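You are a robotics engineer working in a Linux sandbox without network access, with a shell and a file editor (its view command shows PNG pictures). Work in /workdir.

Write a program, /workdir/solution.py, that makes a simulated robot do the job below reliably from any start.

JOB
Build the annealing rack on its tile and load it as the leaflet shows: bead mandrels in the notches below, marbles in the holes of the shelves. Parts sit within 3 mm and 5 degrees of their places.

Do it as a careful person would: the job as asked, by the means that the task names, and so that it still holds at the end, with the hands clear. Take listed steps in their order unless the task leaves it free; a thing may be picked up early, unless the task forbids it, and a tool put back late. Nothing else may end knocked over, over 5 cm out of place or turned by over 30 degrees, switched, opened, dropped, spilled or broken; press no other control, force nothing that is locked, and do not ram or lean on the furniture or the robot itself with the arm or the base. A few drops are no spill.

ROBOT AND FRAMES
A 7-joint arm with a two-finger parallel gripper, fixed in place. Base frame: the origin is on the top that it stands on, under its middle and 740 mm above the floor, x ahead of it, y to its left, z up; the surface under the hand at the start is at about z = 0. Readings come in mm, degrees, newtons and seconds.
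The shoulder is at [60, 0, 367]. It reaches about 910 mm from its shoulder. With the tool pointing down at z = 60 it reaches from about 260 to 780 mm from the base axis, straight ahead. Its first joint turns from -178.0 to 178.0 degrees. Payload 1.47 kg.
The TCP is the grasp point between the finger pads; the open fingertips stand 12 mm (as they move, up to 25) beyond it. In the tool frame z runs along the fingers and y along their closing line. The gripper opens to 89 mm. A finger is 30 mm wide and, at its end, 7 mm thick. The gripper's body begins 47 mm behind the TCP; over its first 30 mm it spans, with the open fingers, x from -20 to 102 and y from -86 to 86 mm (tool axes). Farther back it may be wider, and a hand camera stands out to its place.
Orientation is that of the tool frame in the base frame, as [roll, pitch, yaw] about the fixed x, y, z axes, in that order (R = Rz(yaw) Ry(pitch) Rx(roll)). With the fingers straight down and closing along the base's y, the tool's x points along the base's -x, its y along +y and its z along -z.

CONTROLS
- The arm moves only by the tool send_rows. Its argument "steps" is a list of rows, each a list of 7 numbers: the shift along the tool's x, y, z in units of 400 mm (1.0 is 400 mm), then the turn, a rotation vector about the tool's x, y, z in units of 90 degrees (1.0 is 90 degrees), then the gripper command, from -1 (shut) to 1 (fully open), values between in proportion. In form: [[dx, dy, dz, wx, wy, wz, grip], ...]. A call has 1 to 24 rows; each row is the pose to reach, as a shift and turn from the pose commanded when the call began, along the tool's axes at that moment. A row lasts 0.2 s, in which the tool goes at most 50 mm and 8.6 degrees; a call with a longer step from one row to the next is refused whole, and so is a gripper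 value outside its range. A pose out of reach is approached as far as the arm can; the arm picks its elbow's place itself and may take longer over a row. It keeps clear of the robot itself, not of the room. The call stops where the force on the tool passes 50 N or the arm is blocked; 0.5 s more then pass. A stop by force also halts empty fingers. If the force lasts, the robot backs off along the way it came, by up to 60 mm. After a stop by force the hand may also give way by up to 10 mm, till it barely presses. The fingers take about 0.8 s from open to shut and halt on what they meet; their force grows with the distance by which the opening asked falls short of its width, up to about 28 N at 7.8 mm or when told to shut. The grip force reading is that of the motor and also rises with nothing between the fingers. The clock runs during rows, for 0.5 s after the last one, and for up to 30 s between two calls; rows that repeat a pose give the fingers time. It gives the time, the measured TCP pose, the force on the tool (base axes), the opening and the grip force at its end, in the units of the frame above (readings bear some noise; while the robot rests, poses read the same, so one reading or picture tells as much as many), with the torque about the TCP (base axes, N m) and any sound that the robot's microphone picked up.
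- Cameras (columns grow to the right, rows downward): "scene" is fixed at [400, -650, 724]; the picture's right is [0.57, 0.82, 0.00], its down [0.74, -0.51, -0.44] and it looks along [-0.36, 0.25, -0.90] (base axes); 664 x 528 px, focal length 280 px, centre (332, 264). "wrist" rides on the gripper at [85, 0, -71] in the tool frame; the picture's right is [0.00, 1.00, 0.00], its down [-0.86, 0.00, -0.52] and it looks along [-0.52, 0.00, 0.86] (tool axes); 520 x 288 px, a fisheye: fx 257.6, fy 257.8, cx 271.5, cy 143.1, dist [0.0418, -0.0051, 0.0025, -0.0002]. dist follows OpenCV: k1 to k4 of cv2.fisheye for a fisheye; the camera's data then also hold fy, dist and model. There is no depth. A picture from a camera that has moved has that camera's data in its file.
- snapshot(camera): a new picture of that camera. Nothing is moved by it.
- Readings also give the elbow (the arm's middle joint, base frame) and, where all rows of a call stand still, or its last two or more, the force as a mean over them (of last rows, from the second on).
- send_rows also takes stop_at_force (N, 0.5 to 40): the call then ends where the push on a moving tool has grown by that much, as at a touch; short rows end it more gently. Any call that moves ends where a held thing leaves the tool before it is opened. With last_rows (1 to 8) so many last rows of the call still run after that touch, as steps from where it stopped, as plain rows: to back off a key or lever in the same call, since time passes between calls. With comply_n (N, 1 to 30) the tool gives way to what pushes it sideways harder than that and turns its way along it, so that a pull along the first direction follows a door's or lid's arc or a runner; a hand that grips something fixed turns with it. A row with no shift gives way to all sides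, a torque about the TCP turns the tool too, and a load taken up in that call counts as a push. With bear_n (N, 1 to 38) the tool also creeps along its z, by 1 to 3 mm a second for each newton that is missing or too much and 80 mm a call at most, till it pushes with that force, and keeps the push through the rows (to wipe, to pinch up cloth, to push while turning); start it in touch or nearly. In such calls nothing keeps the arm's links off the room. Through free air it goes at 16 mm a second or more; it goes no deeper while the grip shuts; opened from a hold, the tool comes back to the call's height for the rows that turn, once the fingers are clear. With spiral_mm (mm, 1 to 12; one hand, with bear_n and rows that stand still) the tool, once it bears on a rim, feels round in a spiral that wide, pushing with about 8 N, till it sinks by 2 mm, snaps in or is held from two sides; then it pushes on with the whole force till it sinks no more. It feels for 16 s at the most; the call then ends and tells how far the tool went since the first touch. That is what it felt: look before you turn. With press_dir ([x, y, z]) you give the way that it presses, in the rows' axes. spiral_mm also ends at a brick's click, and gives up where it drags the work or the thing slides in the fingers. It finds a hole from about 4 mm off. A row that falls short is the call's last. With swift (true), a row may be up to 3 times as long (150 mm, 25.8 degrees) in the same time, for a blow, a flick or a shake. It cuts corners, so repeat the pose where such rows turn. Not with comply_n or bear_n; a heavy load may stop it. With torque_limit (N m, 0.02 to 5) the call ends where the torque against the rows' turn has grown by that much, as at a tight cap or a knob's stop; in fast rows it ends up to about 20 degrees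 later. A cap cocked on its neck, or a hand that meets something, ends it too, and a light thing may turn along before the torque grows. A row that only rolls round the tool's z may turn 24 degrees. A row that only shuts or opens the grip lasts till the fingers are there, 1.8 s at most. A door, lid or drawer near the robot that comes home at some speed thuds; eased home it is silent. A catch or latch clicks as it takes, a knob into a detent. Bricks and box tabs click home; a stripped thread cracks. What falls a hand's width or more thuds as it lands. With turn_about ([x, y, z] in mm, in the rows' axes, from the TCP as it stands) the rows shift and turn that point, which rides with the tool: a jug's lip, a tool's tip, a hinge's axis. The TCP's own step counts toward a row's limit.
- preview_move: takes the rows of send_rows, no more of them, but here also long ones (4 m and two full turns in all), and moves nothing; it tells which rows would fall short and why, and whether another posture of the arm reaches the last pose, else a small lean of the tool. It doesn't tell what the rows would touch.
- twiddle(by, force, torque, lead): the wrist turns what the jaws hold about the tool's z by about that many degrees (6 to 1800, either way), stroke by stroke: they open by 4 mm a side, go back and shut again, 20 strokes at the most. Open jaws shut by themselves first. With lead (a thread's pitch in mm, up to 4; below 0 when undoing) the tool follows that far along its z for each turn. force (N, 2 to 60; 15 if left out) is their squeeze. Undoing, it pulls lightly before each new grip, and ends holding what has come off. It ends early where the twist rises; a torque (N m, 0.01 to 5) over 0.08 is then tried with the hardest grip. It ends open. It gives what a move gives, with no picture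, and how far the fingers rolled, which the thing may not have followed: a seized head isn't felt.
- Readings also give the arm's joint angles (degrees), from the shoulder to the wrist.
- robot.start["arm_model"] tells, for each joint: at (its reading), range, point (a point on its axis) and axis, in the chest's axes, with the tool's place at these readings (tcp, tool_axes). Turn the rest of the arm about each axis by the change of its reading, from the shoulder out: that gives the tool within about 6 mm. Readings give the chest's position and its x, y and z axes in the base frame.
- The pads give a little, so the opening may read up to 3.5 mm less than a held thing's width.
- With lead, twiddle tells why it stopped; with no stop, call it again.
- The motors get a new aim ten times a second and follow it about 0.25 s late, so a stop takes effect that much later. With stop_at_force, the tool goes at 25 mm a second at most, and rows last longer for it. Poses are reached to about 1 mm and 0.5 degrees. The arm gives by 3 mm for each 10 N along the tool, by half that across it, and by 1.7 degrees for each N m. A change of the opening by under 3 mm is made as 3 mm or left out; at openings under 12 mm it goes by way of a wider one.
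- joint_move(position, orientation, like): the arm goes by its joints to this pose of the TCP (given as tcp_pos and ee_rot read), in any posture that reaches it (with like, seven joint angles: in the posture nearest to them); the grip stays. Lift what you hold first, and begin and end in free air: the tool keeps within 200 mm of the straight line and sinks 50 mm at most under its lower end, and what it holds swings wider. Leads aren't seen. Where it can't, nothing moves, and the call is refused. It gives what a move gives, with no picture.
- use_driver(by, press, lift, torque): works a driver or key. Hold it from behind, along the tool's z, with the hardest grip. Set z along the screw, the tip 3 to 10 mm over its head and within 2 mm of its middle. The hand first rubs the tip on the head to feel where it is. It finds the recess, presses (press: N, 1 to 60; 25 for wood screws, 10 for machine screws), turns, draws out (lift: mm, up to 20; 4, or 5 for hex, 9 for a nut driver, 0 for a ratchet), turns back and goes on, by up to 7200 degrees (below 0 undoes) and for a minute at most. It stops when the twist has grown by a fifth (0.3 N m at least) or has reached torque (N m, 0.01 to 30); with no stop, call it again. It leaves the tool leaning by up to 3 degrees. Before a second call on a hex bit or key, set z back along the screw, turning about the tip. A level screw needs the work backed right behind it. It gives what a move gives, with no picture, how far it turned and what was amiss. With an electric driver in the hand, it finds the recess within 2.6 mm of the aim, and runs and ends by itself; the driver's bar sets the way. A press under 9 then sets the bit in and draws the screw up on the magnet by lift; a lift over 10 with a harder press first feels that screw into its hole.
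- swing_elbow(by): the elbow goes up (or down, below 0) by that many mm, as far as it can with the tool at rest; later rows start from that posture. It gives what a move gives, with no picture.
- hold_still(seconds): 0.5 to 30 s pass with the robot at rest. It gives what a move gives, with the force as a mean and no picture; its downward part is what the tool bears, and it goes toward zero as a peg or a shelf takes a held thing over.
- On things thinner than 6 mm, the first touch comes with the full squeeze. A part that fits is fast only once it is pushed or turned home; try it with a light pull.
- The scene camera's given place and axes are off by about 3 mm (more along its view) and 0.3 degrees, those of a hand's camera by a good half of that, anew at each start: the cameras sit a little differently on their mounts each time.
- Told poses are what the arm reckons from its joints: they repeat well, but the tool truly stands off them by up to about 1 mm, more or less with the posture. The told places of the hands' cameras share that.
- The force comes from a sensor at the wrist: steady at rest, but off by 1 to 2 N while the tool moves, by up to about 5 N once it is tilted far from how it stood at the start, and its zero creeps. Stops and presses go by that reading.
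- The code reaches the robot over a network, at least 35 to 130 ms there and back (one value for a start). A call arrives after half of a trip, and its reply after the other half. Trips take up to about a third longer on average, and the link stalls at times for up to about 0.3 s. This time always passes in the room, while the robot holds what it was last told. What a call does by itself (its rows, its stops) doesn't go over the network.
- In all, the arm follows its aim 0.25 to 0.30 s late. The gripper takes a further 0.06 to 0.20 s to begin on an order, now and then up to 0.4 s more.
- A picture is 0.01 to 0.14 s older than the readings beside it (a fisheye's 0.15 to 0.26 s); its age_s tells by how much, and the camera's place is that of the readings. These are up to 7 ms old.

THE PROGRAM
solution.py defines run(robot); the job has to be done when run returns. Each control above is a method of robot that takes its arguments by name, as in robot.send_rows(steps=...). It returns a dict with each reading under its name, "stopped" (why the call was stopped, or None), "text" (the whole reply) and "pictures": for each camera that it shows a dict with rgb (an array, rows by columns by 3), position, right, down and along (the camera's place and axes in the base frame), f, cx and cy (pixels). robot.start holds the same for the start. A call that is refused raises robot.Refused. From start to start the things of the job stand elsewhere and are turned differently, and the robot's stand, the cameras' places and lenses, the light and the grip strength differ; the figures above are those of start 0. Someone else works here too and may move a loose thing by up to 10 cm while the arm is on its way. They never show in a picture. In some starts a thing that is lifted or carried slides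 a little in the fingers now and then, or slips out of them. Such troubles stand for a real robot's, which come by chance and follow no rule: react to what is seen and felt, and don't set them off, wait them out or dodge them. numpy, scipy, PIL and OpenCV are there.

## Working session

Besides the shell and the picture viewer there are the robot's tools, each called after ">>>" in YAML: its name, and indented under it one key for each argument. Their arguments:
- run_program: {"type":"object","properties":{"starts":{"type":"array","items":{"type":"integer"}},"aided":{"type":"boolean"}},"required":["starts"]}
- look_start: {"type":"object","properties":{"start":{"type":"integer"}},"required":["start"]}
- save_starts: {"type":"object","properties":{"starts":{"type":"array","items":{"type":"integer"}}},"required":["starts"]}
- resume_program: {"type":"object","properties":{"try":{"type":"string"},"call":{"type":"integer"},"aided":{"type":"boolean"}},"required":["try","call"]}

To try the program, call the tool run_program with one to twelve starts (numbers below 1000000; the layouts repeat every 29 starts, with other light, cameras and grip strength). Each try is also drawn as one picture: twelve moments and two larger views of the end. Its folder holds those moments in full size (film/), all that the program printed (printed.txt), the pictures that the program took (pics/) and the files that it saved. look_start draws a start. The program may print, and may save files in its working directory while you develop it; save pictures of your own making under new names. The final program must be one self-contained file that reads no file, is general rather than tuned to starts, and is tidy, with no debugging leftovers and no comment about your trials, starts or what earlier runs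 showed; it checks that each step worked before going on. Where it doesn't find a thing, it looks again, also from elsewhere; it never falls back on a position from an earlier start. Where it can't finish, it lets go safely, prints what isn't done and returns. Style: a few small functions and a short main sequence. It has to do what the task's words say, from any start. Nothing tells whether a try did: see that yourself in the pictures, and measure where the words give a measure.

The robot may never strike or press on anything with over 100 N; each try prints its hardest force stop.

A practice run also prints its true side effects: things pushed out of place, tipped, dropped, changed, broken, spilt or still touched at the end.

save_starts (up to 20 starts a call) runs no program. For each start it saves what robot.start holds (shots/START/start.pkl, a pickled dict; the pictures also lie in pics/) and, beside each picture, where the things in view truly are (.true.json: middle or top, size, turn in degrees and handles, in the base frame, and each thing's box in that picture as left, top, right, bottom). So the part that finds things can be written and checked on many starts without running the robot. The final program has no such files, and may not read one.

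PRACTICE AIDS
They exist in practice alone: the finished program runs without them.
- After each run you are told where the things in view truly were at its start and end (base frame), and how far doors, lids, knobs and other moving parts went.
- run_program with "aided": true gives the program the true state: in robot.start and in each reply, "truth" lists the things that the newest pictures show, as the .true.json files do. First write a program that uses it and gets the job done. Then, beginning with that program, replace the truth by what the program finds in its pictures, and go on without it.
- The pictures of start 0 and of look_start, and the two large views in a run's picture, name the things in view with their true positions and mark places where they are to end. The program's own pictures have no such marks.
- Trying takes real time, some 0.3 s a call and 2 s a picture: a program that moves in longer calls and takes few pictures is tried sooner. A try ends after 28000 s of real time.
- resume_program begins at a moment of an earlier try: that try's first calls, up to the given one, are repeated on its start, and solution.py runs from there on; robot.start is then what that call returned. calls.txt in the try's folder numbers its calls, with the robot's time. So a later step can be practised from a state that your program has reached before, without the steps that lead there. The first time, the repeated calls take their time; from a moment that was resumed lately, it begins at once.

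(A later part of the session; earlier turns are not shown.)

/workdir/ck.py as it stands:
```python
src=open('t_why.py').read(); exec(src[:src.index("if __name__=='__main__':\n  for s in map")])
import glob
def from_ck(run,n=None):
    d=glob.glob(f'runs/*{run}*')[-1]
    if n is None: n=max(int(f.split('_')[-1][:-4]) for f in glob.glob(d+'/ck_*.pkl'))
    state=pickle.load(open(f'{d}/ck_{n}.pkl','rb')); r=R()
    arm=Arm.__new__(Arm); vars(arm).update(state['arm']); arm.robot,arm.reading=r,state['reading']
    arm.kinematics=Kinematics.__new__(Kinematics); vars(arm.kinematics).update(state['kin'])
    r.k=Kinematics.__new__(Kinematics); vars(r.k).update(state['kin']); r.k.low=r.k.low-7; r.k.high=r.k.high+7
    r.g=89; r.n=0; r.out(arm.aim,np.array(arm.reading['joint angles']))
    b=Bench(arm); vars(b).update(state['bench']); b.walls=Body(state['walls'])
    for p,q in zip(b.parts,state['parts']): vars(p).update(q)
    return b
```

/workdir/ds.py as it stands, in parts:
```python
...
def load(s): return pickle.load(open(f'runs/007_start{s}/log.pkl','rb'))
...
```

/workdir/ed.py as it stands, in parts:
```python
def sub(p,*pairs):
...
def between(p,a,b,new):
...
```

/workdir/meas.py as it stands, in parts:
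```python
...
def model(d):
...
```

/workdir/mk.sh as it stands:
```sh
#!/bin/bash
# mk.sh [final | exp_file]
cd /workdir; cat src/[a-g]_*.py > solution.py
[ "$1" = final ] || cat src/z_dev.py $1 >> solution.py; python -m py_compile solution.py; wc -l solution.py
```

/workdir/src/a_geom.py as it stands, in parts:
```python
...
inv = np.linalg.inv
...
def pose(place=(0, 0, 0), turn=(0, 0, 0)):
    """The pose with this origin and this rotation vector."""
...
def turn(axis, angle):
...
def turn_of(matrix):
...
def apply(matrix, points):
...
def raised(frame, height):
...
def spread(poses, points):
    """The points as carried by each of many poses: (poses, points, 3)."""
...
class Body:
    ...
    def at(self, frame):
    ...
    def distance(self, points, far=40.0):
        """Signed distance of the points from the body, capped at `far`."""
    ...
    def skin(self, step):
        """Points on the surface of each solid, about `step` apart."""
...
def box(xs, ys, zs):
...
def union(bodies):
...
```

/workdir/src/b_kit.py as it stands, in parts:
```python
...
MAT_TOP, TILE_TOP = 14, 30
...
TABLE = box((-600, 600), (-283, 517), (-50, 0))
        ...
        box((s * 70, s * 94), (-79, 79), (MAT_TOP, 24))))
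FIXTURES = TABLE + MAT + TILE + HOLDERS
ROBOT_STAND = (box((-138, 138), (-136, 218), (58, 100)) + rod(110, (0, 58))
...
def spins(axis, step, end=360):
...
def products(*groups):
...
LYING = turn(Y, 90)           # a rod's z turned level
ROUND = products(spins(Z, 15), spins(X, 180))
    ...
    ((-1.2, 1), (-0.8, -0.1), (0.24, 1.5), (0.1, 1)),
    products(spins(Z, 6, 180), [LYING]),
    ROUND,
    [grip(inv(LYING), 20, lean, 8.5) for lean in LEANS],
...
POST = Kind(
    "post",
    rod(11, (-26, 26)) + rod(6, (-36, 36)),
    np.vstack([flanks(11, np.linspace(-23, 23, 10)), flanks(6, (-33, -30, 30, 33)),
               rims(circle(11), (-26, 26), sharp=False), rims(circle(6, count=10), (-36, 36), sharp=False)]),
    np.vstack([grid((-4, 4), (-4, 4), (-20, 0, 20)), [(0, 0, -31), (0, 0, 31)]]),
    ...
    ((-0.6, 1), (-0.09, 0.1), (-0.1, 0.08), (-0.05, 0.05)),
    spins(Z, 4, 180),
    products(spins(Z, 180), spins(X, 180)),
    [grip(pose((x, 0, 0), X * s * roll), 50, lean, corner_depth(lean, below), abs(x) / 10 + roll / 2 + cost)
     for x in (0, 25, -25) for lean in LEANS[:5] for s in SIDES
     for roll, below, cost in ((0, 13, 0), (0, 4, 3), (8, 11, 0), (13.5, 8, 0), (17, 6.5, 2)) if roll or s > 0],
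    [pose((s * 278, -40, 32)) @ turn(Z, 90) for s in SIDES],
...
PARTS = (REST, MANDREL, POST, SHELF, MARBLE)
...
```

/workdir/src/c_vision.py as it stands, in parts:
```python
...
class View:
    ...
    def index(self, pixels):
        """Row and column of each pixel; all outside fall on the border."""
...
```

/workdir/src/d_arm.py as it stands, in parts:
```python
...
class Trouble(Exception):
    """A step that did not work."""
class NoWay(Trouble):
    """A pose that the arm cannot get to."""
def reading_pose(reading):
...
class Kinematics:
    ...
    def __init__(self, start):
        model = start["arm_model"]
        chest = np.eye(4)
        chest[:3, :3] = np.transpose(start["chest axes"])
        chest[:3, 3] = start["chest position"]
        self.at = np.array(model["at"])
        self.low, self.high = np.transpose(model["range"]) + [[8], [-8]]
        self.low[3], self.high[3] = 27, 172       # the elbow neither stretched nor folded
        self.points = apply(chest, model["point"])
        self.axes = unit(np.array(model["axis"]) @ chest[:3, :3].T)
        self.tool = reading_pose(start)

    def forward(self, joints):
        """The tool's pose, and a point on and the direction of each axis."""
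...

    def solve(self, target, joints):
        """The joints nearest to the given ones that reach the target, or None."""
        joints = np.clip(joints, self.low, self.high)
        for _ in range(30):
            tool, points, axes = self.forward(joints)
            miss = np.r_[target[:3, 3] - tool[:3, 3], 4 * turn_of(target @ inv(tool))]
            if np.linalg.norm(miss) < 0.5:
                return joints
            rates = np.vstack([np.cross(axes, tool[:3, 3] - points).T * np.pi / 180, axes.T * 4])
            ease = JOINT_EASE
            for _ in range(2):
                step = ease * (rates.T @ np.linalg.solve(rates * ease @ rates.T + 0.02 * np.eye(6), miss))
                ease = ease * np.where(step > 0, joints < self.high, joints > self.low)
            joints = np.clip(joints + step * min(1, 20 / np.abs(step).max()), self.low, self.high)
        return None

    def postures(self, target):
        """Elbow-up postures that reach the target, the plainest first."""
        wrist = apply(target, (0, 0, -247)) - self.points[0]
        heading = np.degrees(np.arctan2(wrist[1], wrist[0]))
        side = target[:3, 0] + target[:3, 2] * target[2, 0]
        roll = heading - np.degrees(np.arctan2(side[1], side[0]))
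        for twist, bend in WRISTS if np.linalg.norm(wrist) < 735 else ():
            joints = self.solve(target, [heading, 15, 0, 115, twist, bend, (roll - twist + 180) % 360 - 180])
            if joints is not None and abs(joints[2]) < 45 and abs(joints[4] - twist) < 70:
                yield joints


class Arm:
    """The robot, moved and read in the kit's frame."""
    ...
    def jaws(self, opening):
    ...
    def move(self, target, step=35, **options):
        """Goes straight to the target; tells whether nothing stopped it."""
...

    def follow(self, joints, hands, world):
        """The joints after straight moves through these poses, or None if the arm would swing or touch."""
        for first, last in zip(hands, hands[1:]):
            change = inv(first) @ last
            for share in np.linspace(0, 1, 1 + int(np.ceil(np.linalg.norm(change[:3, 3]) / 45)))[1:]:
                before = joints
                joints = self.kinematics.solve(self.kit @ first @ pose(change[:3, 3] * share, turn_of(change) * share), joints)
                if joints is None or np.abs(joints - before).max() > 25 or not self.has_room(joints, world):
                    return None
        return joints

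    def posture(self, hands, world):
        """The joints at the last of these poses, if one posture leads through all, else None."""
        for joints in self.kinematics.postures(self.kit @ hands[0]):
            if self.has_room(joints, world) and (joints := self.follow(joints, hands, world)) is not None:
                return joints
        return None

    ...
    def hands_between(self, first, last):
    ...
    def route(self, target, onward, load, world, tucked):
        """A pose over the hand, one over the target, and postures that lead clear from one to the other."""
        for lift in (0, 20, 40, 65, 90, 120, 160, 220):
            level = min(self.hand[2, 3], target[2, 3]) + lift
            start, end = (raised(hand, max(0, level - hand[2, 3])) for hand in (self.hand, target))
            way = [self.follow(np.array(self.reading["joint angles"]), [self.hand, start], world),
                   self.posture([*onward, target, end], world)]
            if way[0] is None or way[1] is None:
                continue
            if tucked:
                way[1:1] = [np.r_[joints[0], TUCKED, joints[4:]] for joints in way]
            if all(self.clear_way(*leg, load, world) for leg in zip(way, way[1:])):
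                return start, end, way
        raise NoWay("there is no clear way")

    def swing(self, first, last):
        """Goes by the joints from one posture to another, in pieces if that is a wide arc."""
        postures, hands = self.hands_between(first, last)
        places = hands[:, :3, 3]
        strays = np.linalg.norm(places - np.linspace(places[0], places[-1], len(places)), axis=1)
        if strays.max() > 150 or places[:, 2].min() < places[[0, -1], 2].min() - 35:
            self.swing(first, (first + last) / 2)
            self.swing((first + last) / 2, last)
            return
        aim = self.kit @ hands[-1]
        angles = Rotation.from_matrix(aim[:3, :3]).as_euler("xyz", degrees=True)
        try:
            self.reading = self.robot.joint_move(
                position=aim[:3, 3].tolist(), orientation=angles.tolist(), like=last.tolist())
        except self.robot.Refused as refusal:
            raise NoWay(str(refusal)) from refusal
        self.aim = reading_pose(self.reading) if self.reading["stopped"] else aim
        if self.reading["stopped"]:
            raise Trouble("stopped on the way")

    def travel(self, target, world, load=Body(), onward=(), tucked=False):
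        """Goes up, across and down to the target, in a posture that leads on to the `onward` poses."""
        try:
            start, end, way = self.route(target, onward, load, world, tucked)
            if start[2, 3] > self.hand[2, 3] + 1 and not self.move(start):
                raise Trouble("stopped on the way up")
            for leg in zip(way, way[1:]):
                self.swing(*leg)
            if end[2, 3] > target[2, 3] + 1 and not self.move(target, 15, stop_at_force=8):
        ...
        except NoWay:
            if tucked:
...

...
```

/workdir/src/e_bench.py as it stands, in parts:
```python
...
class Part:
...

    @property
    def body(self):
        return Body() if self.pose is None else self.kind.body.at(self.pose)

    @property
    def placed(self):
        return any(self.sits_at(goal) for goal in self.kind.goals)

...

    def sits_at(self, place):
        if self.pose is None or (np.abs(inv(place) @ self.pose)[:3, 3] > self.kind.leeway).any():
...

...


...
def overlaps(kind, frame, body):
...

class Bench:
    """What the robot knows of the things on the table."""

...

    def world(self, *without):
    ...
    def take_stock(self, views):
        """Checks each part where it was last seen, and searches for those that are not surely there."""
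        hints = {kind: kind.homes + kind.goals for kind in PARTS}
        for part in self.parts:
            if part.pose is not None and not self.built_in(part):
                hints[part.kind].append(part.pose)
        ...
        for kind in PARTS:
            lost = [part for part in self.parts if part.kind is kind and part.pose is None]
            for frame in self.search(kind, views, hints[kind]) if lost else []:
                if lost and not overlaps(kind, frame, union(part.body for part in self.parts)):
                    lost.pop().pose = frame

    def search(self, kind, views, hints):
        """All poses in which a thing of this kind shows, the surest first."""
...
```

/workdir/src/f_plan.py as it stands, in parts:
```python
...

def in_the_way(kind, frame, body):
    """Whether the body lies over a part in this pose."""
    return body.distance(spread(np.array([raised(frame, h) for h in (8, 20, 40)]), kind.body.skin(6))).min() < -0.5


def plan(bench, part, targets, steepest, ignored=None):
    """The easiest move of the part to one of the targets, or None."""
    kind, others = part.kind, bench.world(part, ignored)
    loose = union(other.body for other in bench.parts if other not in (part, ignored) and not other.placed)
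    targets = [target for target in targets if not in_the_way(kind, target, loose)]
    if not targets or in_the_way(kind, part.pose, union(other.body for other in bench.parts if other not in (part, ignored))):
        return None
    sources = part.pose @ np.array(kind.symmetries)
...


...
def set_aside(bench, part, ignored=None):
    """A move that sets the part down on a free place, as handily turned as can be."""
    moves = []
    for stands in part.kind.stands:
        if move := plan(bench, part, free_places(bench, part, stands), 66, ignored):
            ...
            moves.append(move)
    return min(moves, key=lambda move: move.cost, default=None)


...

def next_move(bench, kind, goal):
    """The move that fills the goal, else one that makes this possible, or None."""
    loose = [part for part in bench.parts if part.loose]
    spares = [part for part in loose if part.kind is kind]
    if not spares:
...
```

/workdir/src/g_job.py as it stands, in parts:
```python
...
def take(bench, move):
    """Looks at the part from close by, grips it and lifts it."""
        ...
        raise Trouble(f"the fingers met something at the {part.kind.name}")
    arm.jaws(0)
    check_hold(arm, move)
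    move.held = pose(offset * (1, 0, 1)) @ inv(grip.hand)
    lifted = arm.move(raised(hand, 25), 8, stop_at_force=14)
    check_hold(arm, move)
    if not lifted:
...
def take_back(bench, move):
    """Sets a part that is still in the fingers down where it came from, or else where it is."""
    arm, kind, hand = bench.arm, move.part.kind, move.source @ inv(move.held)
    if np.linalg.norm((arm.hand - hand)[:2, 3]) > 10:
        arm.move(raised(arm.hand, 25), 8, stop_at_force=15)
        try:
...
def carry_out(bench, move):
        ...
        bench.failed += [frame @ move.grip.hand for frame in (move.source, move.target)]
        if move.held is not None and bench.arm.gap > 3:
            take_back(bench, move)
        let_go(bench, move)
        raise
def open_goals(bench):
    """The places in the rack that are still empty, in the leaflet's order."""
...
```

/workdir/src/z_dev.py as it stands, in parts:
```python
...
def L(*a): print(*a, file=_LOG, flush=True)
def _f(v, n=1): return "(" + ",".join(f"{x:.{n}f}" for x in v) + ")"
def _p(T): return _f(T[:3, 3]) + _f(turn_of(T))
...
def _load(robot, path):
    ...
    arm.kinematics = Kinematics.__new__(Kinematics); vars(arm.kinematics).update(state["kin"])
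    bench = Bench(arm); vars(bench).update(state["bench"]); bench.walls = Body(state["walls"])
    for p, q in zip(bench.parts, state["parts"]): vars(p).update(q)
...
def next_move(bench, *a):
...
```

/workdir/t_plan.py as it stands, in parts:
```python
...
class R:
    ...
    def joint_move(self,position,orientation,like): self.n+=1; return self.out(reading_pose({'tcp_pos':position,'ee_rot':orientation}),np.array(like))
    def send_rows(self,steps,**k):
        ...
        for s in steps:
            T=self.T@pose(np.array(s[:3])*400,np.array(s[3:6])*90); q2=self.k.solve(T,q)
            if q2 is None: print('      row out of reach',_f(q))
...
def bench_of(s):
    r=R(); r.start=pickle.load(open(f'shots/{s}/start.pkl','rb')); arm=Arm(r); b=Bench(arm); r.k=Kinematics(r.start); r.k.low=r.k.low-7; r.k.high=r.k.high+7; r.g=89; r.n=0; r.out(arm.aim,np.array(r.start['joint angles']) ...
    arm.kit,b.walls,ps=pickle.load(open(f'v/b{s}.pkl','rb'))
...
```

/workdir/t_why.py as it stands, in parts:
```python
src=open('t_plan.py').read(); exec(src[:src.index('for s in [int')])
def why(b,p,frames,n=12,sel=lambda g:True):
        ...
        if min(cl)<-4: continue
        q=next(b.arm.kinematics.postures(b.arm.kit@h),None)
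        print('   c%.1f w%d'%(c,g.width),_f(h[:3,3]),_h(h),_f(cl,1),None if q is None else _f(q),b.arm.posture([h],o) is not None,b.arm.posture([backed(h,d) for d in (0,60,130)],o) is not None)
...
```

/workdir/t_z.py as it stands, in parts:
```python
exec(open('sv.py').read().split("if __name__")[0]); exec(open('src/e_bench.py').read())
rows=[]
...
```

```bash
cd /workdir && export OMP_NUM_THREADS=1 OPENBLAS_NUM_THREADS=1; python -c "
import pickle
s=pickle.load(open('shots/13/start.pkl','rb')); print(s['arm_model']['range'])"
mkdir -p exp; cat > exp/refuse.py <<'E'


def experiment(bench):
    arm = bench.arm
    m = next_move(bench, *open_goals(bench)[0])
    take(bench, m)
    others, above, hand = bench.world(m.part), 28, m.target @ inv(m.held)
    start, end, way = arm.route(raised(hand, above), [hand], POST.body.at(m.held), others, False)
    arm.move(start)
    def go(joints, like=True):
        aim = arm.kinematics.forward(joints)[0]
        angles = Rotation.from_matrix(aim[:3, :3]).as_euler("xyz", degrees=True)
        try:
            arm.reading = arm.robot.joint_move(position=aim[:3, 3].tolist(), orientation=angles.tolist(), **({"like": joints.tolist()} if like else {}))
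            arm.aim = aim
            print("ok", _f(joints, 0), "->", _f(arm.reading["joint angles"], 0), arm.reading["text"][:200].replace("\n", "|"))
            return True
        except arm.robot.Refused as r:
            print("refused", _f(joints, 0), r)
    print(_f(arm.reading["joint angles"], 0), [_f(w, 0) for w in way])
    a, b = way
    if not go(b):
        for s in (0.25, 0.5, 0.75, 0.9, 0.95, 1):
            go(a + (b - a) * s)
E
./mk.sh exp/refuse.py; echo /workdir/runs/020_start42/ck_303.pkl > resume.txt
```

```text
[[-175.0, 175.0], [-116.0, 118.0], [-175.0, 175.0], [-3.0, 181.0], [-175.0, 175.0], [-95.0, 178.0], [-175.0, 175.0]]
1655 solution.py
```

>>> resume_program:
  try: "020_start42"
  call: 303

```text
start 42: the program ran to its end; ended at 577 s after 17 calls; force stops 0; side effects: setter post is still touched; picture: runs/021_start42/film.png
truly, at the start (base frame, mm): notched mandrel rest middle [798.0, -188.0, 32.0], turned 108.0 degrees; narrow kiln shelf middle [704.0, -312.0, 32.0], turned -135.0 degrees; notched mandrel rest middle [340.0, 23.0, 35.0], turned -135.0 degrees; narrow kiln shelf middle [310.0, 81.0, 32.0], turned -135.0 degrees; kiln post middle [314.0, -184.0, 11.0], turned 139.0 degrees; sea swirl marble middle [713.0, -144.0, 37.0], turned 135.0 degrees; bead mandrel middle [656.0, -65.0, 33.0], turned 135.0 degrees; kiln post middle [294.0, -117.0, 36.0], turned -43.0 degrees; sea swirl marble middle [478.0, 91.0, 37.0], turned 135.0 degrees; bead mandrel middle [556.0, 33.0, 33.0], turned 135.0 degrees; kiln post middle [600.0, -134.0, 50.0], turned -129.0 degrees; sea swirl marble middle [670.0, -186.0, 37.0], turned 135.0 degrees; bead mandrel middle [620.0, -101.0, 33.0], turned 135.0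 degrees; kiln post middle [197.0, -69.0, 11.0], turned -47.0 degrees; sea swirl marble middle [436.0, 48.0, 37.0], turned 135.0 degrees; bead mandrel middle [521.0, -2.0, 33.0], turned 135.0 degrees
truly, at the end (base frame, mm): notched mandrel rest middle [508.0, -116.0, 37.0], turned 135.0 degrees; narrow kiln shelf middle [704.0, -312.0, 32.0], turned -135.0 degrees; notched mandrel rest middle [451.0, -173.0, 37.0], turned 135.0 degrees; narrow kiln shelf middle [310.0, 81.0, 32.0], turned -135.0 degrees; kiln post middle [314.0, -184.0, 11.0], turned 139.0 degrees; sea swirl marble middle [713.0, -144.0, 37.0], turned 135.0 degrees; bead mandrel middle [467.0, -131.0, 46.0], turned -135.0 degrees; kiln post middle [386.0, -108.0, 56.0], turned -57.0 degrees; sea swirl marble middle [478.0, 91.0, 37.0], turned 135.0 degrees; bead mandrel middle [492.0, -157.0, 46.0], turned -135.0 degrees; kiln post middle [515.0, -237.0, 56.0], turned -158.0 degrees; sea swirl marble middle [670.0, -186.0, 37.0], turned 135.0 degrees; bead mandrel middle [442.0, -106.0, 46.0], turned -135.0 degrees; kiln post middle [317.0, 259.0, 125.0], turned -69.0 degrees; sea swirl marble middle [436.0, 48.0, 37.0], turned 135.0 degrees; bead mandrel middle [518.0, -182.0, 46.0], turned -135.0 degrees
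(-15,-21,1,170,-6,53,127) ['(-15,-21,1,170,-6,53,127)', '(38,13,4,132,5,50,-166)']
refused (38,13,4,132,5,50,-166) it found no way there; nothing moved
ok (-1,-12,2,160,-4,52,54) -> (-0,-12,0,160,-4,52,54) t: 568.2|tcp_pos: [284.8, -10.9, 157.2]|ee_rot: [162.4, 9.7, -52.4]|force: [-0.4, -0.4, -0.3]|torque: [0.05, -0.06, -0.03]|finger_gap: 21.8|finger_force: 27.7|joint angles: [-0.5, -12.2, 0.4, 160.2, -
ok (12,-4,2,151,-1,51,-20) -> (14,-4,0,151,-1,51,-19) t: 570.5|tcp_pos: [332.1, 65.2, 159.2]|ee_rot: [-174.5, 17.2, 35.2]|force: [-0.4, -0.4, -0.2]|torque: [0.05, -0.06, -0.03]|finger_gap: 21.8|finger_force: 27.4|joint angles: [14.0, -3.9, 0.1, 150.9, -1
ok (25,4,3,142,2,50,-93) -> (22,4,6,142,2,50,-93) t: 572.9|tcp_pos: [353.4, 161.4, 156.8]|ee_rot: [-163.7, -2.3, 118.9]|force: [-0.8, -0.3, -0.4]|torque: [0.02, -0.13, -0.01]|finger_gap: 21.8|finger_force: 28.0|joint angles: [21.8, 4.4, 6.0, 141.5, 1
ok (33,9,3,136,4,50,-137) -> (31,9,6,136,3,50,-136) t: 574.6|tcp_pos: [350.1, 225.9, 152.3]|ee_rot: [-171.2, -12.7, 169.3]|force: [-0.4, -0.5, 0.0]|torque: [0.07, -0.09, -0.02]|finger_gap: 21.8|finger_force: 28.0|joint angles: [30.8, 9.4, 5.6, 136.0, 3
ok (36,11,3,134,4,50,-151) -> (31,11,8,134,3,50,-150) t: 575.7|tcp_pos: [345.5, 247.7, 150.8]|ee_rot: [-175.6, -14.5, -173.4]|force: [-0.1, -0.2, -0.8]|torque: [0.01, 0.0, -0.01]|finger_gap: 21.8|finger_force: 27.9|joint angles: [30.6, 11.0, 8.5, 134.2, 
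ok (38,13,4,132,5,50,-166) -> (36,12,6,132,4,50,-165) t: 576.8|tcp_pos: [339.4, 269.2, 149.3]|ee_rot: [-179.7, -14.9, -155.7]|force: [-0.6, -0.3, -0.3]|torque: [0.03, -0.08, -0.01]|finger_gap: 21.8|finger_force: 28.1|joint angles: [35.8, 12.5, 6.2, 132.4
```

```bash
cd /workdir && export OMP_NUM_THREADS=1 OPENBLAS_NUM_THREADS=1; cp -r src src_020; cat > e1.py <<'E'
exec(open('ed.py').read())
sub('src/d_arm.py',
("""        self.low, self.high = np.transpose(model["range"]) + [[8], [-8]]
        self.low[3], self.high[3] = 27, 172       # the elbow neither stretched nor folded
""","""        self.low, self.high = np.array(model["range"], float).T
        self.low[3], self.high[3] = 19, 180       # the elbow neither stretched nor folded
"""),
('''    def solve(self, target, joints):
        """The joints nearest to the given ones that reach the target, or None."""
        joints = np.clip(joints, self.low, self.high)
''','''    def solve(self, target, joints, spare):
        """The joints nearest to the given ones that reach the target, `spare` off their stops, or None."""
        low, high = self.low + spare, self.high - spare
        joints = np.clip(joints, low, high)
'''),
("joints < self.high, joints > self.low)","joints < high, joints > low)"),
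(".max()), self.low, self.high)",".max()), low, high)"),
("def postures(self, target):","def postures(self, target, spare):"),
("""            joints = self.solve(target, [heading, 15, 0, 115, twist, bend, (roll - twist + 180) % 360 - 180])
""","""            joints = self.solve(target, [heading, 15, 0, 115, twist, bend, (roll - twist + 180) % 360 - 180], spare)
"""),
("def follow(self, joints, hands, world):","def follow(self, joints, hands, world, spare):"),
("""                before = joints
                joints = self.kinematics.solve(self.kit @ first @ pose(change[:3, 3] * share, turn_of(change) * share), joints)
""","""                before, hand = joints, first @ pose(change[:3, 3] * share, turn_of(change) * share)
                joints = self.kinematics.solve(self.kit @ hand, joints, spare)
"""),
("def posture(self, hands, world):","def posture(self, hands, world, spare=8):"),
("postures(self.kit @ hands[0]):","postures(self.kit @ hands[0], spare):"),
("self.follow(joints, hands, world))","self.follow(joints, hands, world, spare))"),
("[self.hand, start], world),","[self.hand, start], world, spare=4),"),
("self.posture([*onward, target, end], world)]","self.posture([*onward, target, end], world, spare=5)]"),
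)
between('src/d_arm.py','    def swing(','    def travel(','''    def swing(self, first, last):
        """Goes by the joints from one posture to another, in pieces if that is a wide arc or is refused."""
        _, hands = self.hands_between(first, last)
        places = hands[:, :3, 3]
        strays = np.linalg.norm(places - np.linspace(places[0], places[-1], len(places)), axis=1)
        if strays.max() < 150 and places[:, 2].min() > places[[0, -1], 2].min() - 35:
            try:
                return self.joint_move(self.kit @ hands[-1], last)
            except self.robot.Refused as refusal:
                if np.abs(last - first).max() < 40:
                    raise NoWay(str(refusal)) from refusal
        self.swing(first, (first + last) / 2)
        self.swing((first + last) / 2, last)

    def joint_move(self, aim, joints):
        angles = Rotation.from_matrix(aim[:3, :3]).as_euler("xyz", degrees=True)
        self.reading = self.robot.joint_move(
            position=aim[:3, 3].tolist(), orientation=angles.tolist(), like=joints.tolist())
        self.aim = reading_pose(self.reading) if self.reading["stopped"] else aim
        if self.reading["stopped"]:
            raise Trouble("stopped on the way")

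''')
sub('src/b_kit.py',
("FIXTURES = TABLE","RACK = box((-104, 104), (-66, 66), (TILE_TOP, 130))\nFIXTURES = TABLE"),
("""    products(spins(Z, 6, 180), [LYING]),
    ROUND,""","""    products(spins(Z, 6, 180), [LYING]) + products(spins(Z, 9), [turn(Y, 75), turn(Y, 55)]),
    ROUND,"""),
("""    spins(Z, 4, 180),
""","""    spins(Z, 4, 180) + products(spins(Z, 8), [turn(Y, 10), turn(Y, 22), turn(X, 20), turn(X, 45)]),
"""),
("((0, 13, 0), (0, 4, 3), (8, 11, 0)","((0, 13, 0), (0, 4, 3), (0, 1, 7), (8, 11, 0)"),
)
sub('src/e_bench.py',
('''    def sits_at(self, place):''','''    @property
    def stray(self):
        """Whether it lies on the rack, but not in a place of its own."""
        return self.loose and RACK.distance(self.body.skin(8)).min() < -2

    def sits_at(self, place):'''),
('''class Bench:''','''def in_the_way(kind, frame, body):
    """Whether the body lies over a part in this pose."""
    return body.distance(spread(np.array([raised(frame, h) for h in (12, 24, 40)]), kind.body.skin(6))).min() < -0.5


class Bench:'''),
('''        hints = {kind: kind.homes + kind.goals for kind in PARTS}
''','''        hints = {kind: kind.homes + kind.goals for kind in PARTS}
        built = [(part.kind, part.pose) for part in self.parts if part.placed and not part.doubted]
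'''),
('''            lost = [part for part in self.parts if part.kind is kind and part.pose is None]
            for frame in self.search(kind, views, hints[kind]) if lost else []:
                if lost and not overlaps(kind, frame, union(part.body for part in self.parts)):
                    lost.pop().pose = frame
''','''            for frame in self.search(kind, views, hints[kind]) if self.lost(kind) else []:
                self.admit(kind, frame)
        for kind, frame in built:
            if in_the_way(kind, frame, union(part.body for part in self.parts if part.stray)):
                self.admit(kind, frame)

    def lost(self, kind):
        return [part for part in self.parts if part.kind is kind and part.pose is None]

    def admit(self, kind, frame):
        """Takes this to be the pose of a lost part, unless another part is there."""
        if self.lost(kind) and not overlaps(kind, frame, union(part.body for part in self.parts)):
            self.lost(kind)[0].pose = frame
'''))
between('src/f_plan.py','def in_the_way','def plan(','')
sub('src/f_plan.py',
('''    loose = union(other.body for other in bench.parts if other not in (part, ignored) and not other.placed)
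    targets = [target for target in targets if not in_the_way(kind, target, loose)]
    if not targets or in_the_way(kind, part.pose, union(other.body for other in bench.parts if other not in (part, ignored))):
''','''    parts = union(other.body for other in bench.parts if other not in (part, ignored))
    targets = [target for target in targets if not in_the_way(kind, target, parts)]
    if not targets or in_the_way(kind, part.pose, parts):
'''),
('''    """A move that sets the part down on a free place, as handily turned as can be."""
    moves = []
''','''    """A move that sets the part down on a free place, as handily turned as can be, or else in its holder."""
    moves = []
'''),
('''    return min(moves, key=lambda move: move.cost, default=None)
''','''    return min(moves, key=lambda move: move.cost) if moves else plan(bench, part, part.kind.homes, 32, ignored)
'''),
('''def next_move(bench, kind, goal):
    """The move that fills the goal, else one that makes this possible, or None."""
    loose = [part for part in bench.parts if part.loose]
''','''def clearing_move(bench, strays, kind, goal):
    """The move that takes a stray part off the rack, else one that takes the rack down around it, or None."""
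    for part in strays:
        if move := part.kind is kind and plan(bench, part, [goal], 32) or set_aside(bench, part):
            return move
    heap = union(part.body for part in strays)
    built = [part for part in bench.parts if part.placed]
    for part in sorted(built, key=lambda part: (-PARTS.index(part.kind), heap.distance(part.pose[:3, 3], 300))):
        if move := set_aside(bench, part):
            return move
    return None


def next_move(bench, kind, goal):
    """The move that fills the goal, else one that makes this possible, or None."""
    loose = [part for part in bench.parts if part.loose]
    if strays := [part for part in loose if part.stray]:
        return clearing_move(bench, strays, kind, goal)
'''))
sub('src/g_job.py',
('''        if move.held is not None and bench.arm.gap > 3:
            take_back(bench, move)
''','''        if move.held is not None:
            take_back(bench, move)
'''),
('''    if np.linalg.norm((arm.hand - hand)[:2, 3]) > 10:
''','''    arm.jaws(0)
    if arm.gap < 3:
        return
    if np.linalg.norm((arm.hand - hand)[:2, 3]) > 10:
'''))
sub('t_plan.py',("self.k.solve(T,q)","self.k.solve(T,q,1)"),("r.k.low=r.k.low-7; r.k.high=r.k.high+7; ",""))
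sub('ck.py',("; r.k.low=r.k.low-7; r.k.high=r.k.high+7",""),("    r.k=Kin","    fix(arm.kinematics)\n    r.k=Kin"),("    r.g=89;","    fix(r.k); r.g=89;"),("def from_ck","def fix(k):\n    if k.high[3]==172: k.low=k.low-8; k.high=k.high+8\ndef from_ck"))
sub('t_why.py',("postures(b.arm.kit@h)","postures(b.arm.kit@h,8)"))
sub('src/z_dev.py',("    bench = Bench(arm); vars","    if arm.kinematics.high[3] == 172: arm.kinematics.low = arm.kinematics.low - 8; arm.kinematics.high = arm.kinematics.high + 8\n    bench = Bench(arm); vars"))
E
python e1.py && ./mk.sh && (time python t_plan.py $(seq 0 2 28) > p0.txt) 2>&1 | grep real & (cd /workdir; sleep 3; python t_plan.py $(seq 1 2 27) > p1.txt); wait; cat p0.txt p1.txt | cut -c1-170 | grep -E "^S|!!" | tr '\n' ' '
```

```text
1669 solution.py
real	3m53.250s
S 0 S 2 S 4 S 6 S 8 S 10 S 12 S 14 S 16   !! none S 18 S 20 S 22 S 24 S 26 S 28 S 1 S 3   !! none S 5 S 7 S 9 S 11 S 13 S 15 S 17 S 19 S 21 S 23 S 25 S 27 
```

```bash
cd /workdir && cat p0.txt p1.txt | cut -c1-150 | grep -A8 -E "^S (3|16|13)$" | head -40; cat > exp/drop.py <<'E'


_RNG = []
_put0 = put
def put(bench, move):
    arm = bench.arm
    if not _RNG:
        _RNG.append(np.random.default_rng(int(abs(arm.robot.start["pictures"]["scene"]["position"][0]) * 100) + SEED)); _RNG.append(0)
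    rng = _RNG[0]
    if _RNG[1] < MOST_DROPS and rng.random() < CHANCE.get(move.part.kind.name, 0):
        _RNG[1] += 1
        old, frac = Arm.swing, rng.uniform(*FRAC)
        def swing(self, first, last):
            Arm.swing = old
            old(self, first, first + (last - first) * frac)
            L("DROP", move.part.kind.name, "%.2f" % frac, _p(self.hand @ move.held))
            self.jaws(self.gap + 14); self.robot.hold_still(seconds=3); self.jaws(0)
            T = self.robot.snapshot(camera="scene").get("truth", []); K = inv(self.kit)
            known = [p.pose[:3, 3] for p in bench.parts if p.pose is not None and p is not move.part]
            for t in T:
                c = apply(K, t["centre"])
                if "tile" not in t["name"] and min(np.linalg.norm(c - k) for k in known) > 3: L("DROP truth", t["name"], _f(c, 0), "tilt", t["tilt"])
            raise Trouble("dropped")
        Arm.swing = swing
    _put0(bench, move)
SEED, MOST_DROPS, FRAC = 0, 4, (0.55, 1.0)
CHANCE = dict(rest=0.25, mandrel=0.25, post=0.2, shelf=0.5, marble=0.0)
E
./mk.sh exp/drop.py; cat > lg.sh <<'E'
#!/bin/bash
# lg.sh run [width]: drops, troubles and what followed
for d in /workdir/runs/*$1*; do echo "== $(basename $d)"; awk '/^(DROP|END)/{print; if($0~/^DROP/) n=3; next} /^  !! (take|put|next_move|nudge)/{print; n=3; next} /^STOCK/{if(n>0){gsub(/ma\(-?16[5-7],-1[06][3-7],37\)/,"mb"); gsub(/sh\(-?27[789],-(39|40|41),32\)/,"sh"); gsub(/ma\(-?(69|70|71),-1(29|30|31|79|80|81),33\)/,"mh"); print}; next} /^MOVE/{if(n>0){print; n--}}' $d/log.txt | cut -c1-${2:-170}; done
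E
```

```text
S 16
   rest (-216,-20,35) (0,40,37) 12 c0.7 hd-90 ln-0 ro0 | hd180 ln-0 ro0 0s   legs4
  !! none
S 18
   post (-118,41,36) (380,-170,36) 22 c8.2 hd-180 ln26 ro0 | hd-91 ln-35 ro0 1s (-49,36,-28,136,-26,-16,48) 
   post (27,137,11) (220,-170,50) 22 c19.4 hd92 ln35 ro0 | hd-98 ln-55 ro0 2s  
S 20
   rest (-216,-20,35) (0,40,37) 12 c2.2 hd-90 ln15 ro-0 | hd180 ln15 ro-0 0s   legs3
   mandrel (70,-130,33) (54,0,46) 20 c8.5 hd176 ln-14 ro15 | hd-90 ln-15 ro0 0s  
--
S 3
  !! none
S 5
   rest (-217,-20,35) (0,40,37) 12 c0.7 hd-90 ln0 ro-0 | hd180 ln-0 ro0 0s   legs4
   rest (128,-247,6) (400,-170,6) 36 c16.4 hd-176 ln-0 ro-0 | hd-96 ln0 ro0 15s  
   rest (400,-170,6) (360,-90,70) 36 c17.2 hd-96 ln-45 ro0 | hd166 ln45 ro0 8s  
   rest (360,-90,70) (0,-40,37) 12 c16.1 hd-104 ln-60 ro0 | hd0 ln30 ro0 0s  
   post (39,150,11) (440,-170,36) 22 c18.8 hd87 ln35 ro-0 | hd-90 ln-55 ro0 2s  
   post (-65,147,11) (400,-170,10) 22 c6.2 hd-91 ln0 ro0 | hd-111 ln0 ro0 7s  
--
S 13
   mandrel (-70,-130,34) (54,0,46) 20 c10.6 hd-179 ln5 ro30 | hd-90 ln-0 ro0 0s  
   post (252,146,11) (400,-170,10) 22 c12.7 hd-89 ln-14 ro-15 | hd-96 ln-15 ro0 11s (-20,14,-1,169,-21,18,-44) 
   post (400,-170,10) (440,-90,36) 22 c17.3 hd-96 ln-45 ro0 | hd165 ln45 ro0 3s  
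   post (88,145,11) (400,-170,10) 22 c8.2 hd-86 ln0 ro0 | hd-111 ln0 ro0 8s  
   post (400,-170,10) (440,-90,36) 22 c18.0 hd-111 ln-35 ro0 | hd165 ln55 ro0 3s  
S 15
   rest (-216,-19,35) (0,40,37) 12 c0.7 hd-90 ln-0 ro0 | hd180 ln-0 ro0 0s   legs3
   mandrel (-70,-180,33) (54,0,46) 20 c10.6 hd-180 ln-0 ro-30 | hd-90 ln-0 ro0 0s  
1696 solution.py
```

>>> run_program:
  starts: [59,60,62,66,68,71]
  aided: true

```text
start 59: the program ran to its end; ended at 7323 s after 2449 calls; force stops 0; side effects: none; picture: runs/022_start59/film.png
truly, at the start (base frame, mm): notched mandrel rest middle [681.0, -247.0, 35.0], turned -135.0 degrees; narrow kiln shelf middle [739.0, -276.0, 32.0], turned -135.0 degrees; notched mandrel rest middle [375.0, 59.0, 35.0], turned -135.0 degrees; narrow kiln shelf middle [346.0, 117.0, 32.0], turned -135.0 degrees; kiln post middle [761.0, -46.0, 50.0], turned 116.0 degrees; sea swirl marble middle [748.0, -109.0, 37.0], turned 135.0 degrees; bead mandrel middle [691.0, -30.0, 33.0], turned 135.0 degrees; kiln post middle [437.0, 3.0, 50.0], turned -125.0 degrees; sea swirl marble middle [513.0, 126.0, 37.0], turned 135.0 degrees; bead mandrel middle [592.0, 69.0, 33.0], turned 135.0 degrees; kiln post middle [817.0, -159.0, 50.0], turned -51.0 degrees; sea swirl marble middle [706.0, -151.0, 37.0], turned 135.0 degrees; bead mandrel middle [656.0, -65.0, 33.0], turned 135.0 degrees; kiln post middle [393.0, -188.0, 11.0], turned 140.0 degrees; sea swirl marble middle [471.0, 84.0, 37.0], turned 135.0 degrees; bead mandrel middle [556.0, 33.0, 33.0], turned 135.0 degrees
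truly, at the end (base frame, mm): notched mandrel rest middle [366.0, 282.0, 18.0], turned -142.0 degrees; narrow kiln shelf middle [739.0, -276.0, 32.0], turned -135.0 degrees; notched mandrel rest middle [543.0, -80.0, 37.0], turned 135.0 degrees; narrow kiln shelf middle [346.0, 117.0, 32.0], turned -135.0 degrees; kiln post middle [761.0, -46.0, 50.0], turned 116.0 degrees; sea swirl marble middle [748.0, -109.0, 37.0], turned 135.0 degrees; bead mandrel middle [691.0, -30.0, 33.0], turned 135.0 degrees; kiln post middle [408.0, 34.0, 28.0], turned -135.0 degrees; sea swirl marble middle [513.0, 126.0, 37.0], turned 135.0 degrees; bead mandrel middle [592.0, 69.0, 33.0], turned 135.0 degrees; kiln post middle [817.0, -159.0, 50.0], turned -51.0 degrees; sea swirl marble middle [706.0, -151.0, 37.0], turned 135.0 degrees; bead mandrel middle [583.0, -116.0, 61.0], turned -137.0 degrees; kiln post middle [393.0, -188.0, 11.0], turned 140.0 degrees; sea swirl marble middle [471.0, 84.0, 37.0], turned 135.0 degrees; bead mandrel middle [556.0, 33.0, 33.0], turned 135.0 degrees
Setback: dropped
Setback: dropped
Setback: dropped
Not in place: rest, mandrel, mandrel, mandrel, mandrel, post, post, post, post, shelf, shelf, marble, marble, marble, marble

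start 60: the program ran to its end; ended at 6434 s after 2353 calls; force stops 0; side effects: none; picture: runs/022_start60/film.png
truly, at the start (base frame, mm): notched mandrel rest middle [646.0, -282.0, 35.0], turned -135.0 degrees; narrow kiln shelf middle [704.0, -312.0, 32.0], turned -135.0 degrees; notched mandrel rest middle [340.0, 23.0, 35.0], turned -135.0 degrees; narrow kiln shelf middle [310.0, 81.0, 32.0], turned -135.0 degrees; kiln post middle [357.0, -160.0, 50.0], turned 162.0 degrees; sea swirl marble middle [713.0, -144.0, 37.0], turned 135.0 degrees; bead mandrel middle [656.0, -65.0, 33.0], turned 135.0 degrees; kiln post middle [506.0, 116.0, 50.0], turned -133.0 degrees; sea swirl marble middle [478.0, 91.0, 37.0], turned 135.0 degrees; bead mandrel middle [556.0, 33.0, 33.0], turned 135.0 degrees; kiln post middle [473.0, -349.0, 11.0], turned -42.0 degrees; sea swirl marble middle [670.0, -186.0, 37.0], turned 135.0 degrees; bead mandrel middle [620.0, -101.0, 33.0], turned 135.0 degrees; kiln post middle [378.0, 11.0, 50.0], turned -125.0 degrees; sea swirl marble middle [436.0, 48.0, 37.0], turned 135.0 degrees; bead mandrel middle [521.0, -2.0, 33.0], turned 135.0 degrees
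truly, at the end (base frame, mm): notched mandrel rest middle [272.0, 221.0, 18.0], turned 42.0 degrees; narrow kiln shelf middle [704.0, -312.0, 32.0], turned -135.0 degrees; notched mandrel rest middle [473.0, 39.0, 32.0], turned -127.0 degrees; narrow kiln shelf middle [310.0, 81.0, 32.0], turned -135.0 degrees; kiln post middle [357.0, -160.0, 50.0], turned 162.0 degrees; sea swirl marble middle [713.0, -144.0, 37.0], turned 135.0 degrees; bead mandrel middle [656.0, -66.0, 33.0], turned 135.0 degrees; kiln post middle [506.0, 116.0, 50.0], turned -133.0 degrees; sea swirl marble middle [478.0, 91.0, 37.0], turned 133.0 degrees; bead mandrel middle [559.0, 31.0, 33.0], turned 135.0 degrees; kiln post middle [473.0, -349.0, 11.0], turned -42.0 degrees; sea swirl marble middle [670.0, -186.0, 37.0], turned 135.0 degrees; bead mandrel middle [620.0, -101.0, 33.0], turned 135.0 degrees; kiln post middle [365.0, 46.0, 37.0], turned -148.0 degrees; sea swirl marble middle [436.0, 48.0, 37.0], turned 134.0 degrees; bead mandrel middle [485.0, -24.0, 37.0], turned 79.0 degrees
Setback: dropped
Setback: dropped
Setback: the rest does not go in
Setback: dropped
Setback: the rest is not well in the fingers
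Not in place: rest, rest, mandrel, mandrel, mandrel, mandrel, post, post, post, post, shelf, shelf, marble, marble, marble, marble

start 62: the program ran to its end; ended at 6917 s after 2447 calls; force stops 0; side effects: none; picture: runs/022_start62/film.png
truly, at the start (base frame, mm): notched mandrel rest middle [706.0, 257.0, 35.0], turned -90.0 degrees; narrow kiln shelf middle [768.0, 277.0, 32.0], turned -90.0 degrees; notched mandrel rest middle [274.0, 257.0, 35.0], turned -90.0 degrees; narrow kiln shelf middle [212.0, 277.0, 32.0], turned -90.0 degrees; kiln post middle [684.0, 453.0, 50.0], turned -99.0 degrees; sea swirl marble middle [656.0, 402.0, 37.0], turned 180.0 degrees; bead mandrel middle [560.0, 417.0, 33.0], turned 180.0 degrees; kiln post middle [321.0, 286.0, 50.0], turned -45.0 degrees; sea swirl marble middle [324.0, 402.0, 37.0], turned -180.0 degrees; bead mandrel middle [420.0, 417.0, 33.0], turned 180.0 degrees; kiln post middle [638.0, 258.0, 50.0], turned -130.0 degrees; sea swirl marble middle [656.0, 342.0, 37.0], turned 180.0 degrees; bead mandrel middle [560.0, 367.0, 33.0], turned 180.0 degrees; kiln post middle [547.0, 143.0, 50.0], turned 3.0 degrees; sea swirl marble middle [324.0, 342.0, 37.0], turned -180.0 degrees; bead mandrel middle [420.0, 367.0, 33.0], turned 180.0 degrees
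truly, at the end (base frame, mm): notched mandrel rest middle [490.0, 278.0, 37.0], turned 0.0 degrees; narrow kiln shelf middle [768.0, 277.0, 32.0], turned -90.0 degrees; notched mandrel rest middle [90.0, 408.0, 18.0], turned -102.0 degrees; narrow kiln shelf middle [212.0, 277.0, 32.0], turned -90.0 degrees; kiln post middle [684.0, 453.0, 50.0], turned -99.0 degrees; sea swirl marble middle [656.0, 402.0, 37.0], turned 180.0 degrees; bead mandrel middle [560.0, 417.0, 33.0], turned 180.0 degrees; kiln post middle [321.0, 286.0, 50.0], turned -45.0 degrees; sea swirl marble middle [324.0, 402.0, 37.0], turned 180.0 degrees; bead mandrel middle [420.0, 417.0, 33.0], turned 180.0 degrees; kiln post middle [661.0, 301.0, 25.0], turned 126.0 degrees; sea swirl marble middle [656.0, 342.0, 37.0], turned 180.0 degrees; bead mandrel middle [545.0, 273.0, 62.0], turned -89.0 degrees; kiln post middle [547.0, 143.0, 50.0], turned 3.0 degrees; sea swirl marble middle [324.0, 342.0, 37.0], turned -180.0 degrees; bead mandrel middle [420.0, 367.0, 33.0], turned 180.0 degrees
Setback: dropped
Setback: dropped
Setback: dropped
Not in place: rest, mandrel, mandrel, mandrel, mandrel, post, post, post, post, shelf, shelf, marble, marble, marble, marble

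start 66: the program ran to its end; ended at 1980 s after 866 calls; force stops 0; side effects: setter post on the floor; setter post on the floor; picture: runs/022_start66/film.png
truly, at the start (base frame, mm): notched mandrel rest middle [307.0, -656.0, 35.0], turned 180.0 degrees; narrow kiln shelf middle [327.0, -718.0, 32.0], turned 180.0 degrees; notched mandrel rest middle [307.0, -224.0, 35.0], turned 180.0 degrees; narrow kiln shelf middle [327.0, -162.0, 32.0], turned 180.0 degrees; kiln post middle [308.0, -577.0, 50.0], turned -11.0 degrees; sea swirl marble middle [452.0, -606.0, 37.0], turned 90.0 degrees; bead mandrel middle [467.0, -510.0, 33.0], turned 90.0 degrees; kiln post middle [190.0, -341.0, 50.0], turned -13.0 degrees; sea swirl marble middle [452.0, -274.0, 37.0], turned 90.0 degrees; bead mandrel middle [467.0, -370.0, 33.0], turned 90.0 degrees; kiln post middle [201.0, -660.0, 50.0], turned 1.0 degrees; sea swirl marble middle [392.0, -606.0, 37.0], turned 90.0 degrees; bead mandrel middle [417.0, -510.0, 33.0], turned 90.0 degrees; kiln post middle [506.0, -239.0, 25.0], turned 90.0 degrees; sea swirl marble middle [392.0, -274.0, 37.0], turned 90.0 degrees; bead mandrel middle [417.0, -370.0, 33.0], turned 90.0 degrees
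truly, at the end (base frame, mm): notched mandrel rest middle [247.0, -441.0, 37.0], turned 90.0 degrees; narrow kiln shelf middle [327.0, -718.0, 32.0], turned 180.0 degrees; notched mandrel rest middle [327.0, -441.0, 37.0], turned -90.0 degrees; narrow kiln shelf middle [327.0, -162.0, 32.0], turned 180.0 degrees; kiln post middle [1107.0, -138.0, -729.0], turned 78.0 degrees; sea swirl marble middle [452.0, -606.0, 37.0], turned 90.0 degrees; bead mandrel middle [287.0, -459.0, 46.0], turned -180.0 degrees; kiln post middle [246.0, -350.0, 56.0], turned -41.0 degrees; sea swirl marble middle [452.0, -274.0, 37.0], turned 90.0 degrees; bead mandrel middle [287.0, -387.0, 46.0], turned 180.0 degrees; kiln post middle [247.0, -532.0, 56.0], turned -12.0 degrees; sea swirl marble middle [392.0, -606.0, 37.0], turned 90.0 degrees; bead mandrel middle [286.0, -495.0, 46.0], turned -180.0 degrees; kiln post middle [499.0, -134.0, -729.0], turned 20.0 degrees; sea swirl marble middle [392.0, -274.0, 37.0], turned 90.0 degrees; bead mandrel middle [287.0, -423.0, 46.0], turned -180.0 degrees
Setback: dropped
Setback: dropped
Setback: the fingers met something at the post
Setback: dropped
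Setback: no post is in sight
Setback: no post is in sight
Setback: no post is in sight
Setback: no post is in sight
Setback: no post is in sight
Setback: no post is in sight
Setback: no post is in sight
Setback: no post is in sight
Setback: no post is in sight
Setback: no post is in sight
Setback: no post is in sight
Setback: no post is in sight
Not in place: post, post, shelf, shelf, marble, marble, marble, marble

start 68: the program ran to its end; ended at 6270 s after 2393 calls; force stops 0; side effects: none; picture: runs/022_start68/film.png
truly, at the start (base frame, mm): notched mandrel rest middle [681.0, -247.0, 35.0], turned -135.0 degrees; narrow kiln shelf middle [739.0, -276.0, 32.0], turned -135.0 degrees; notched mandrel rest middle [375.0, 59.0, 35.0], turned -135.0 degrees; narrow kiln shelf middle [346.0, 117.0, 32.0], turned -135.0 degrees; kiln post middle [658.0, -177.0, 50.0], turned -19.0 degrees; sea swirl marble middle [748.0, -109.0, 37.0], turned 135.0 degrees; bead mandrel middle [691.0, -30.0, 33.0], turned 135.0 degrees; kiln post middle [370.0, -64.0, 50.0], turned -170.0 degrees; sea swirl marble middle [513.0, 126.0, 37.0], turned 135.0 degrees; bead mandrel middle [592.0, 69.0, 33.0], turned 135.0 degrees; kiln post middle [490.0, -223.0, 50.0], turned -68.0 degrees; sea swirl marble middle [706.0, -151.0, 37.0], turned 135.0 degrees; bead mandrel middle [656.0, -65.0, 33.0], turned 135.0 degrees; kiln post middle [298.0, -4.0, 50.0], turned -131.0 degrees; sea swirl marble middle [471.0, 84.0, 37.0], turned 135.0 degrees; bead mandrel middle [556.0, 33.0, 33.0], turned 135.0 degrees
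truly, at the end (base frame, mm): notched mandrel rest middle [543.0, -80.0, 37.0], turned -45.0 degrees; narrow kiln shelf middle [739.0, -276.0, 32.0], turned -135.0 degrees; notched mandrel rest middle [486.0, -137.0, 37.0], turned 135.0 degrees; narrow kiln shelf middle [346.0, 117.0, 32.0], turned -135.0 degrees; kiln post middle [658.0, -177.0, 50.0], turned -19.0 degrees; sea swirl marble middle [748.0, -109.0, 37.0], turned 135.0 degrees; bead mandrel middle [612.0, -60.0, 24.0], turned 159.0 degrees; kiln post middle [370.0, -64.0, 50.0], turned -170.0 degrees; sea swirl marble middle [513.0, 126.0, 37.0], turned 135.0 degrees; bead mandrel middle [528.0, -121.0, 46.0], turned 45.0 degrees; kiln post middle [490.0, -223.0, 50.0], turned -68.0 degrees; sea swirl marble middle [706.0, -151.0, 37.0], turned 135.0 degrees; bead mandrel middle [502.0, -95.0, 46.0], turned -135.0 degrees; kiln post middle [298.0, -4.0, 50.0], turned -131.0 degrees; sea swirl marble middle [471.0, 84.0, 37.0], turned 135.0 degrees; bead mandrel middle [553.0, -147.0, 46.0], turned -135.0 degrees
Setback: dropped
Setback: dropped
Setback: dropped
Setback: dropped
Not in place: mandrel, post, post, post, post, shelf, shelf, marble, marble, marble, marble

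start 71: the program ran to its end; ended at 8422 s after 2983 calls; force stops 0; side effects: none; picture: runs/022_start71/film.png
truly, at the start (base frame, mm): notched mandrel rest middle [798.0, -188.0, 32.0], turned 108.0 degrees; narrow kiln shelf middle [704.0, -312.0, 32.0], turned -135.0 degrees; notched mandrel rest middle [340.0, 23.0, 35.0], turned -135.0 degrees; narrow kiln shelf middle [310.0, 81.0, 32.0], turned -135.0 degrees; kiln post middle [314.0, -184.0, 11.0], turned 139.0 degrees; bead mandrel middle [656.0, -65.0, 33.0], turned 135.0 degrees; kiln post middle [294.0, -117.0, 36.0], turned -43.0 degrees; sea swirl marble middle [478.0, 91.0, 37.0], turned 135.0 degrees; bead mandrel middle [556.0, 33.0, 33.0], turned 135.0 degrees; kiln post middle [600.0, -134.0, 50.0], turned -129.0 degrees; sea swirl marble middle [670.0, -186.0, 37.0], turned 135.0 degrees; kiln post middle [197.0, -69.0, 11.0], turned -47.0 degrees; sea swirl marble middle [436.0, 48.0, 37.0], turned 135.0 degrees; bead mandrel middle [521.0, -2.0, 33.0], turned 135.0 degrees; rack tile middle [479.0, -143.0, 22.0], turned 135.0 degrees; kiln rack board middle [521.0, -101.0, 20.0], turned 135.0 degrees
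truly, at the end (base frame, mm): notched mandrel rest middle [617.0, -200.0, 28.0], turned 96.0 degrees; narrow kiln shelf middle [704.0, -312.0, 32.0], turned -135.0 degrees; notched mandrel rest middle [336.0, 226.0, 18.0], turned -171.0 degrees; narrow kiln shelf middle [310.0, 81.0, 32.0], turned -135.0 degrees; kiln post middle [314.0, -184.0, 11.0], turned 139.0 degrees; sea swirl marble middle [713.0, -144.0, 37.0], turned 135.0 degrees; bead mandrel middle [656.0, -65.0, 33.0], turned 135.0 degrees; kiln post middle [294.0, -117.0, 36.0], turned -43.0 degrees; sea swirl marble middle [478.0, 91.0, 37.0], turned 135.0 degrees; bead mandrel middle [556.0, 33.0, 33.0], turned 135.0 degrees; kiln post middle [402.0, 5.0, 50.0], turned 153.0 degrees; sea swirl marble middle [670.0, -186.0, 37.0], turned 135.0 degrees; bead mandrel middle [620.0, -101.0, 33.0], turned 135.0 degrees; kiln post middle [197.0, -69.0, 11.0], turned -47.0 degrees; sea swirl marble middle [436.0, 48.0, 37.0], turned 135.0 degrees; bead mandrel middle [521.0, -2.0, 33.0], turned 135.0 degrees
Setback: dropped
Setback: dropped
Not in place: rest, rest, mandrel, mandrel, mandrel, mandrel, post, post, post, post, shelf, shelf, marble, marble, marble, marble
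```

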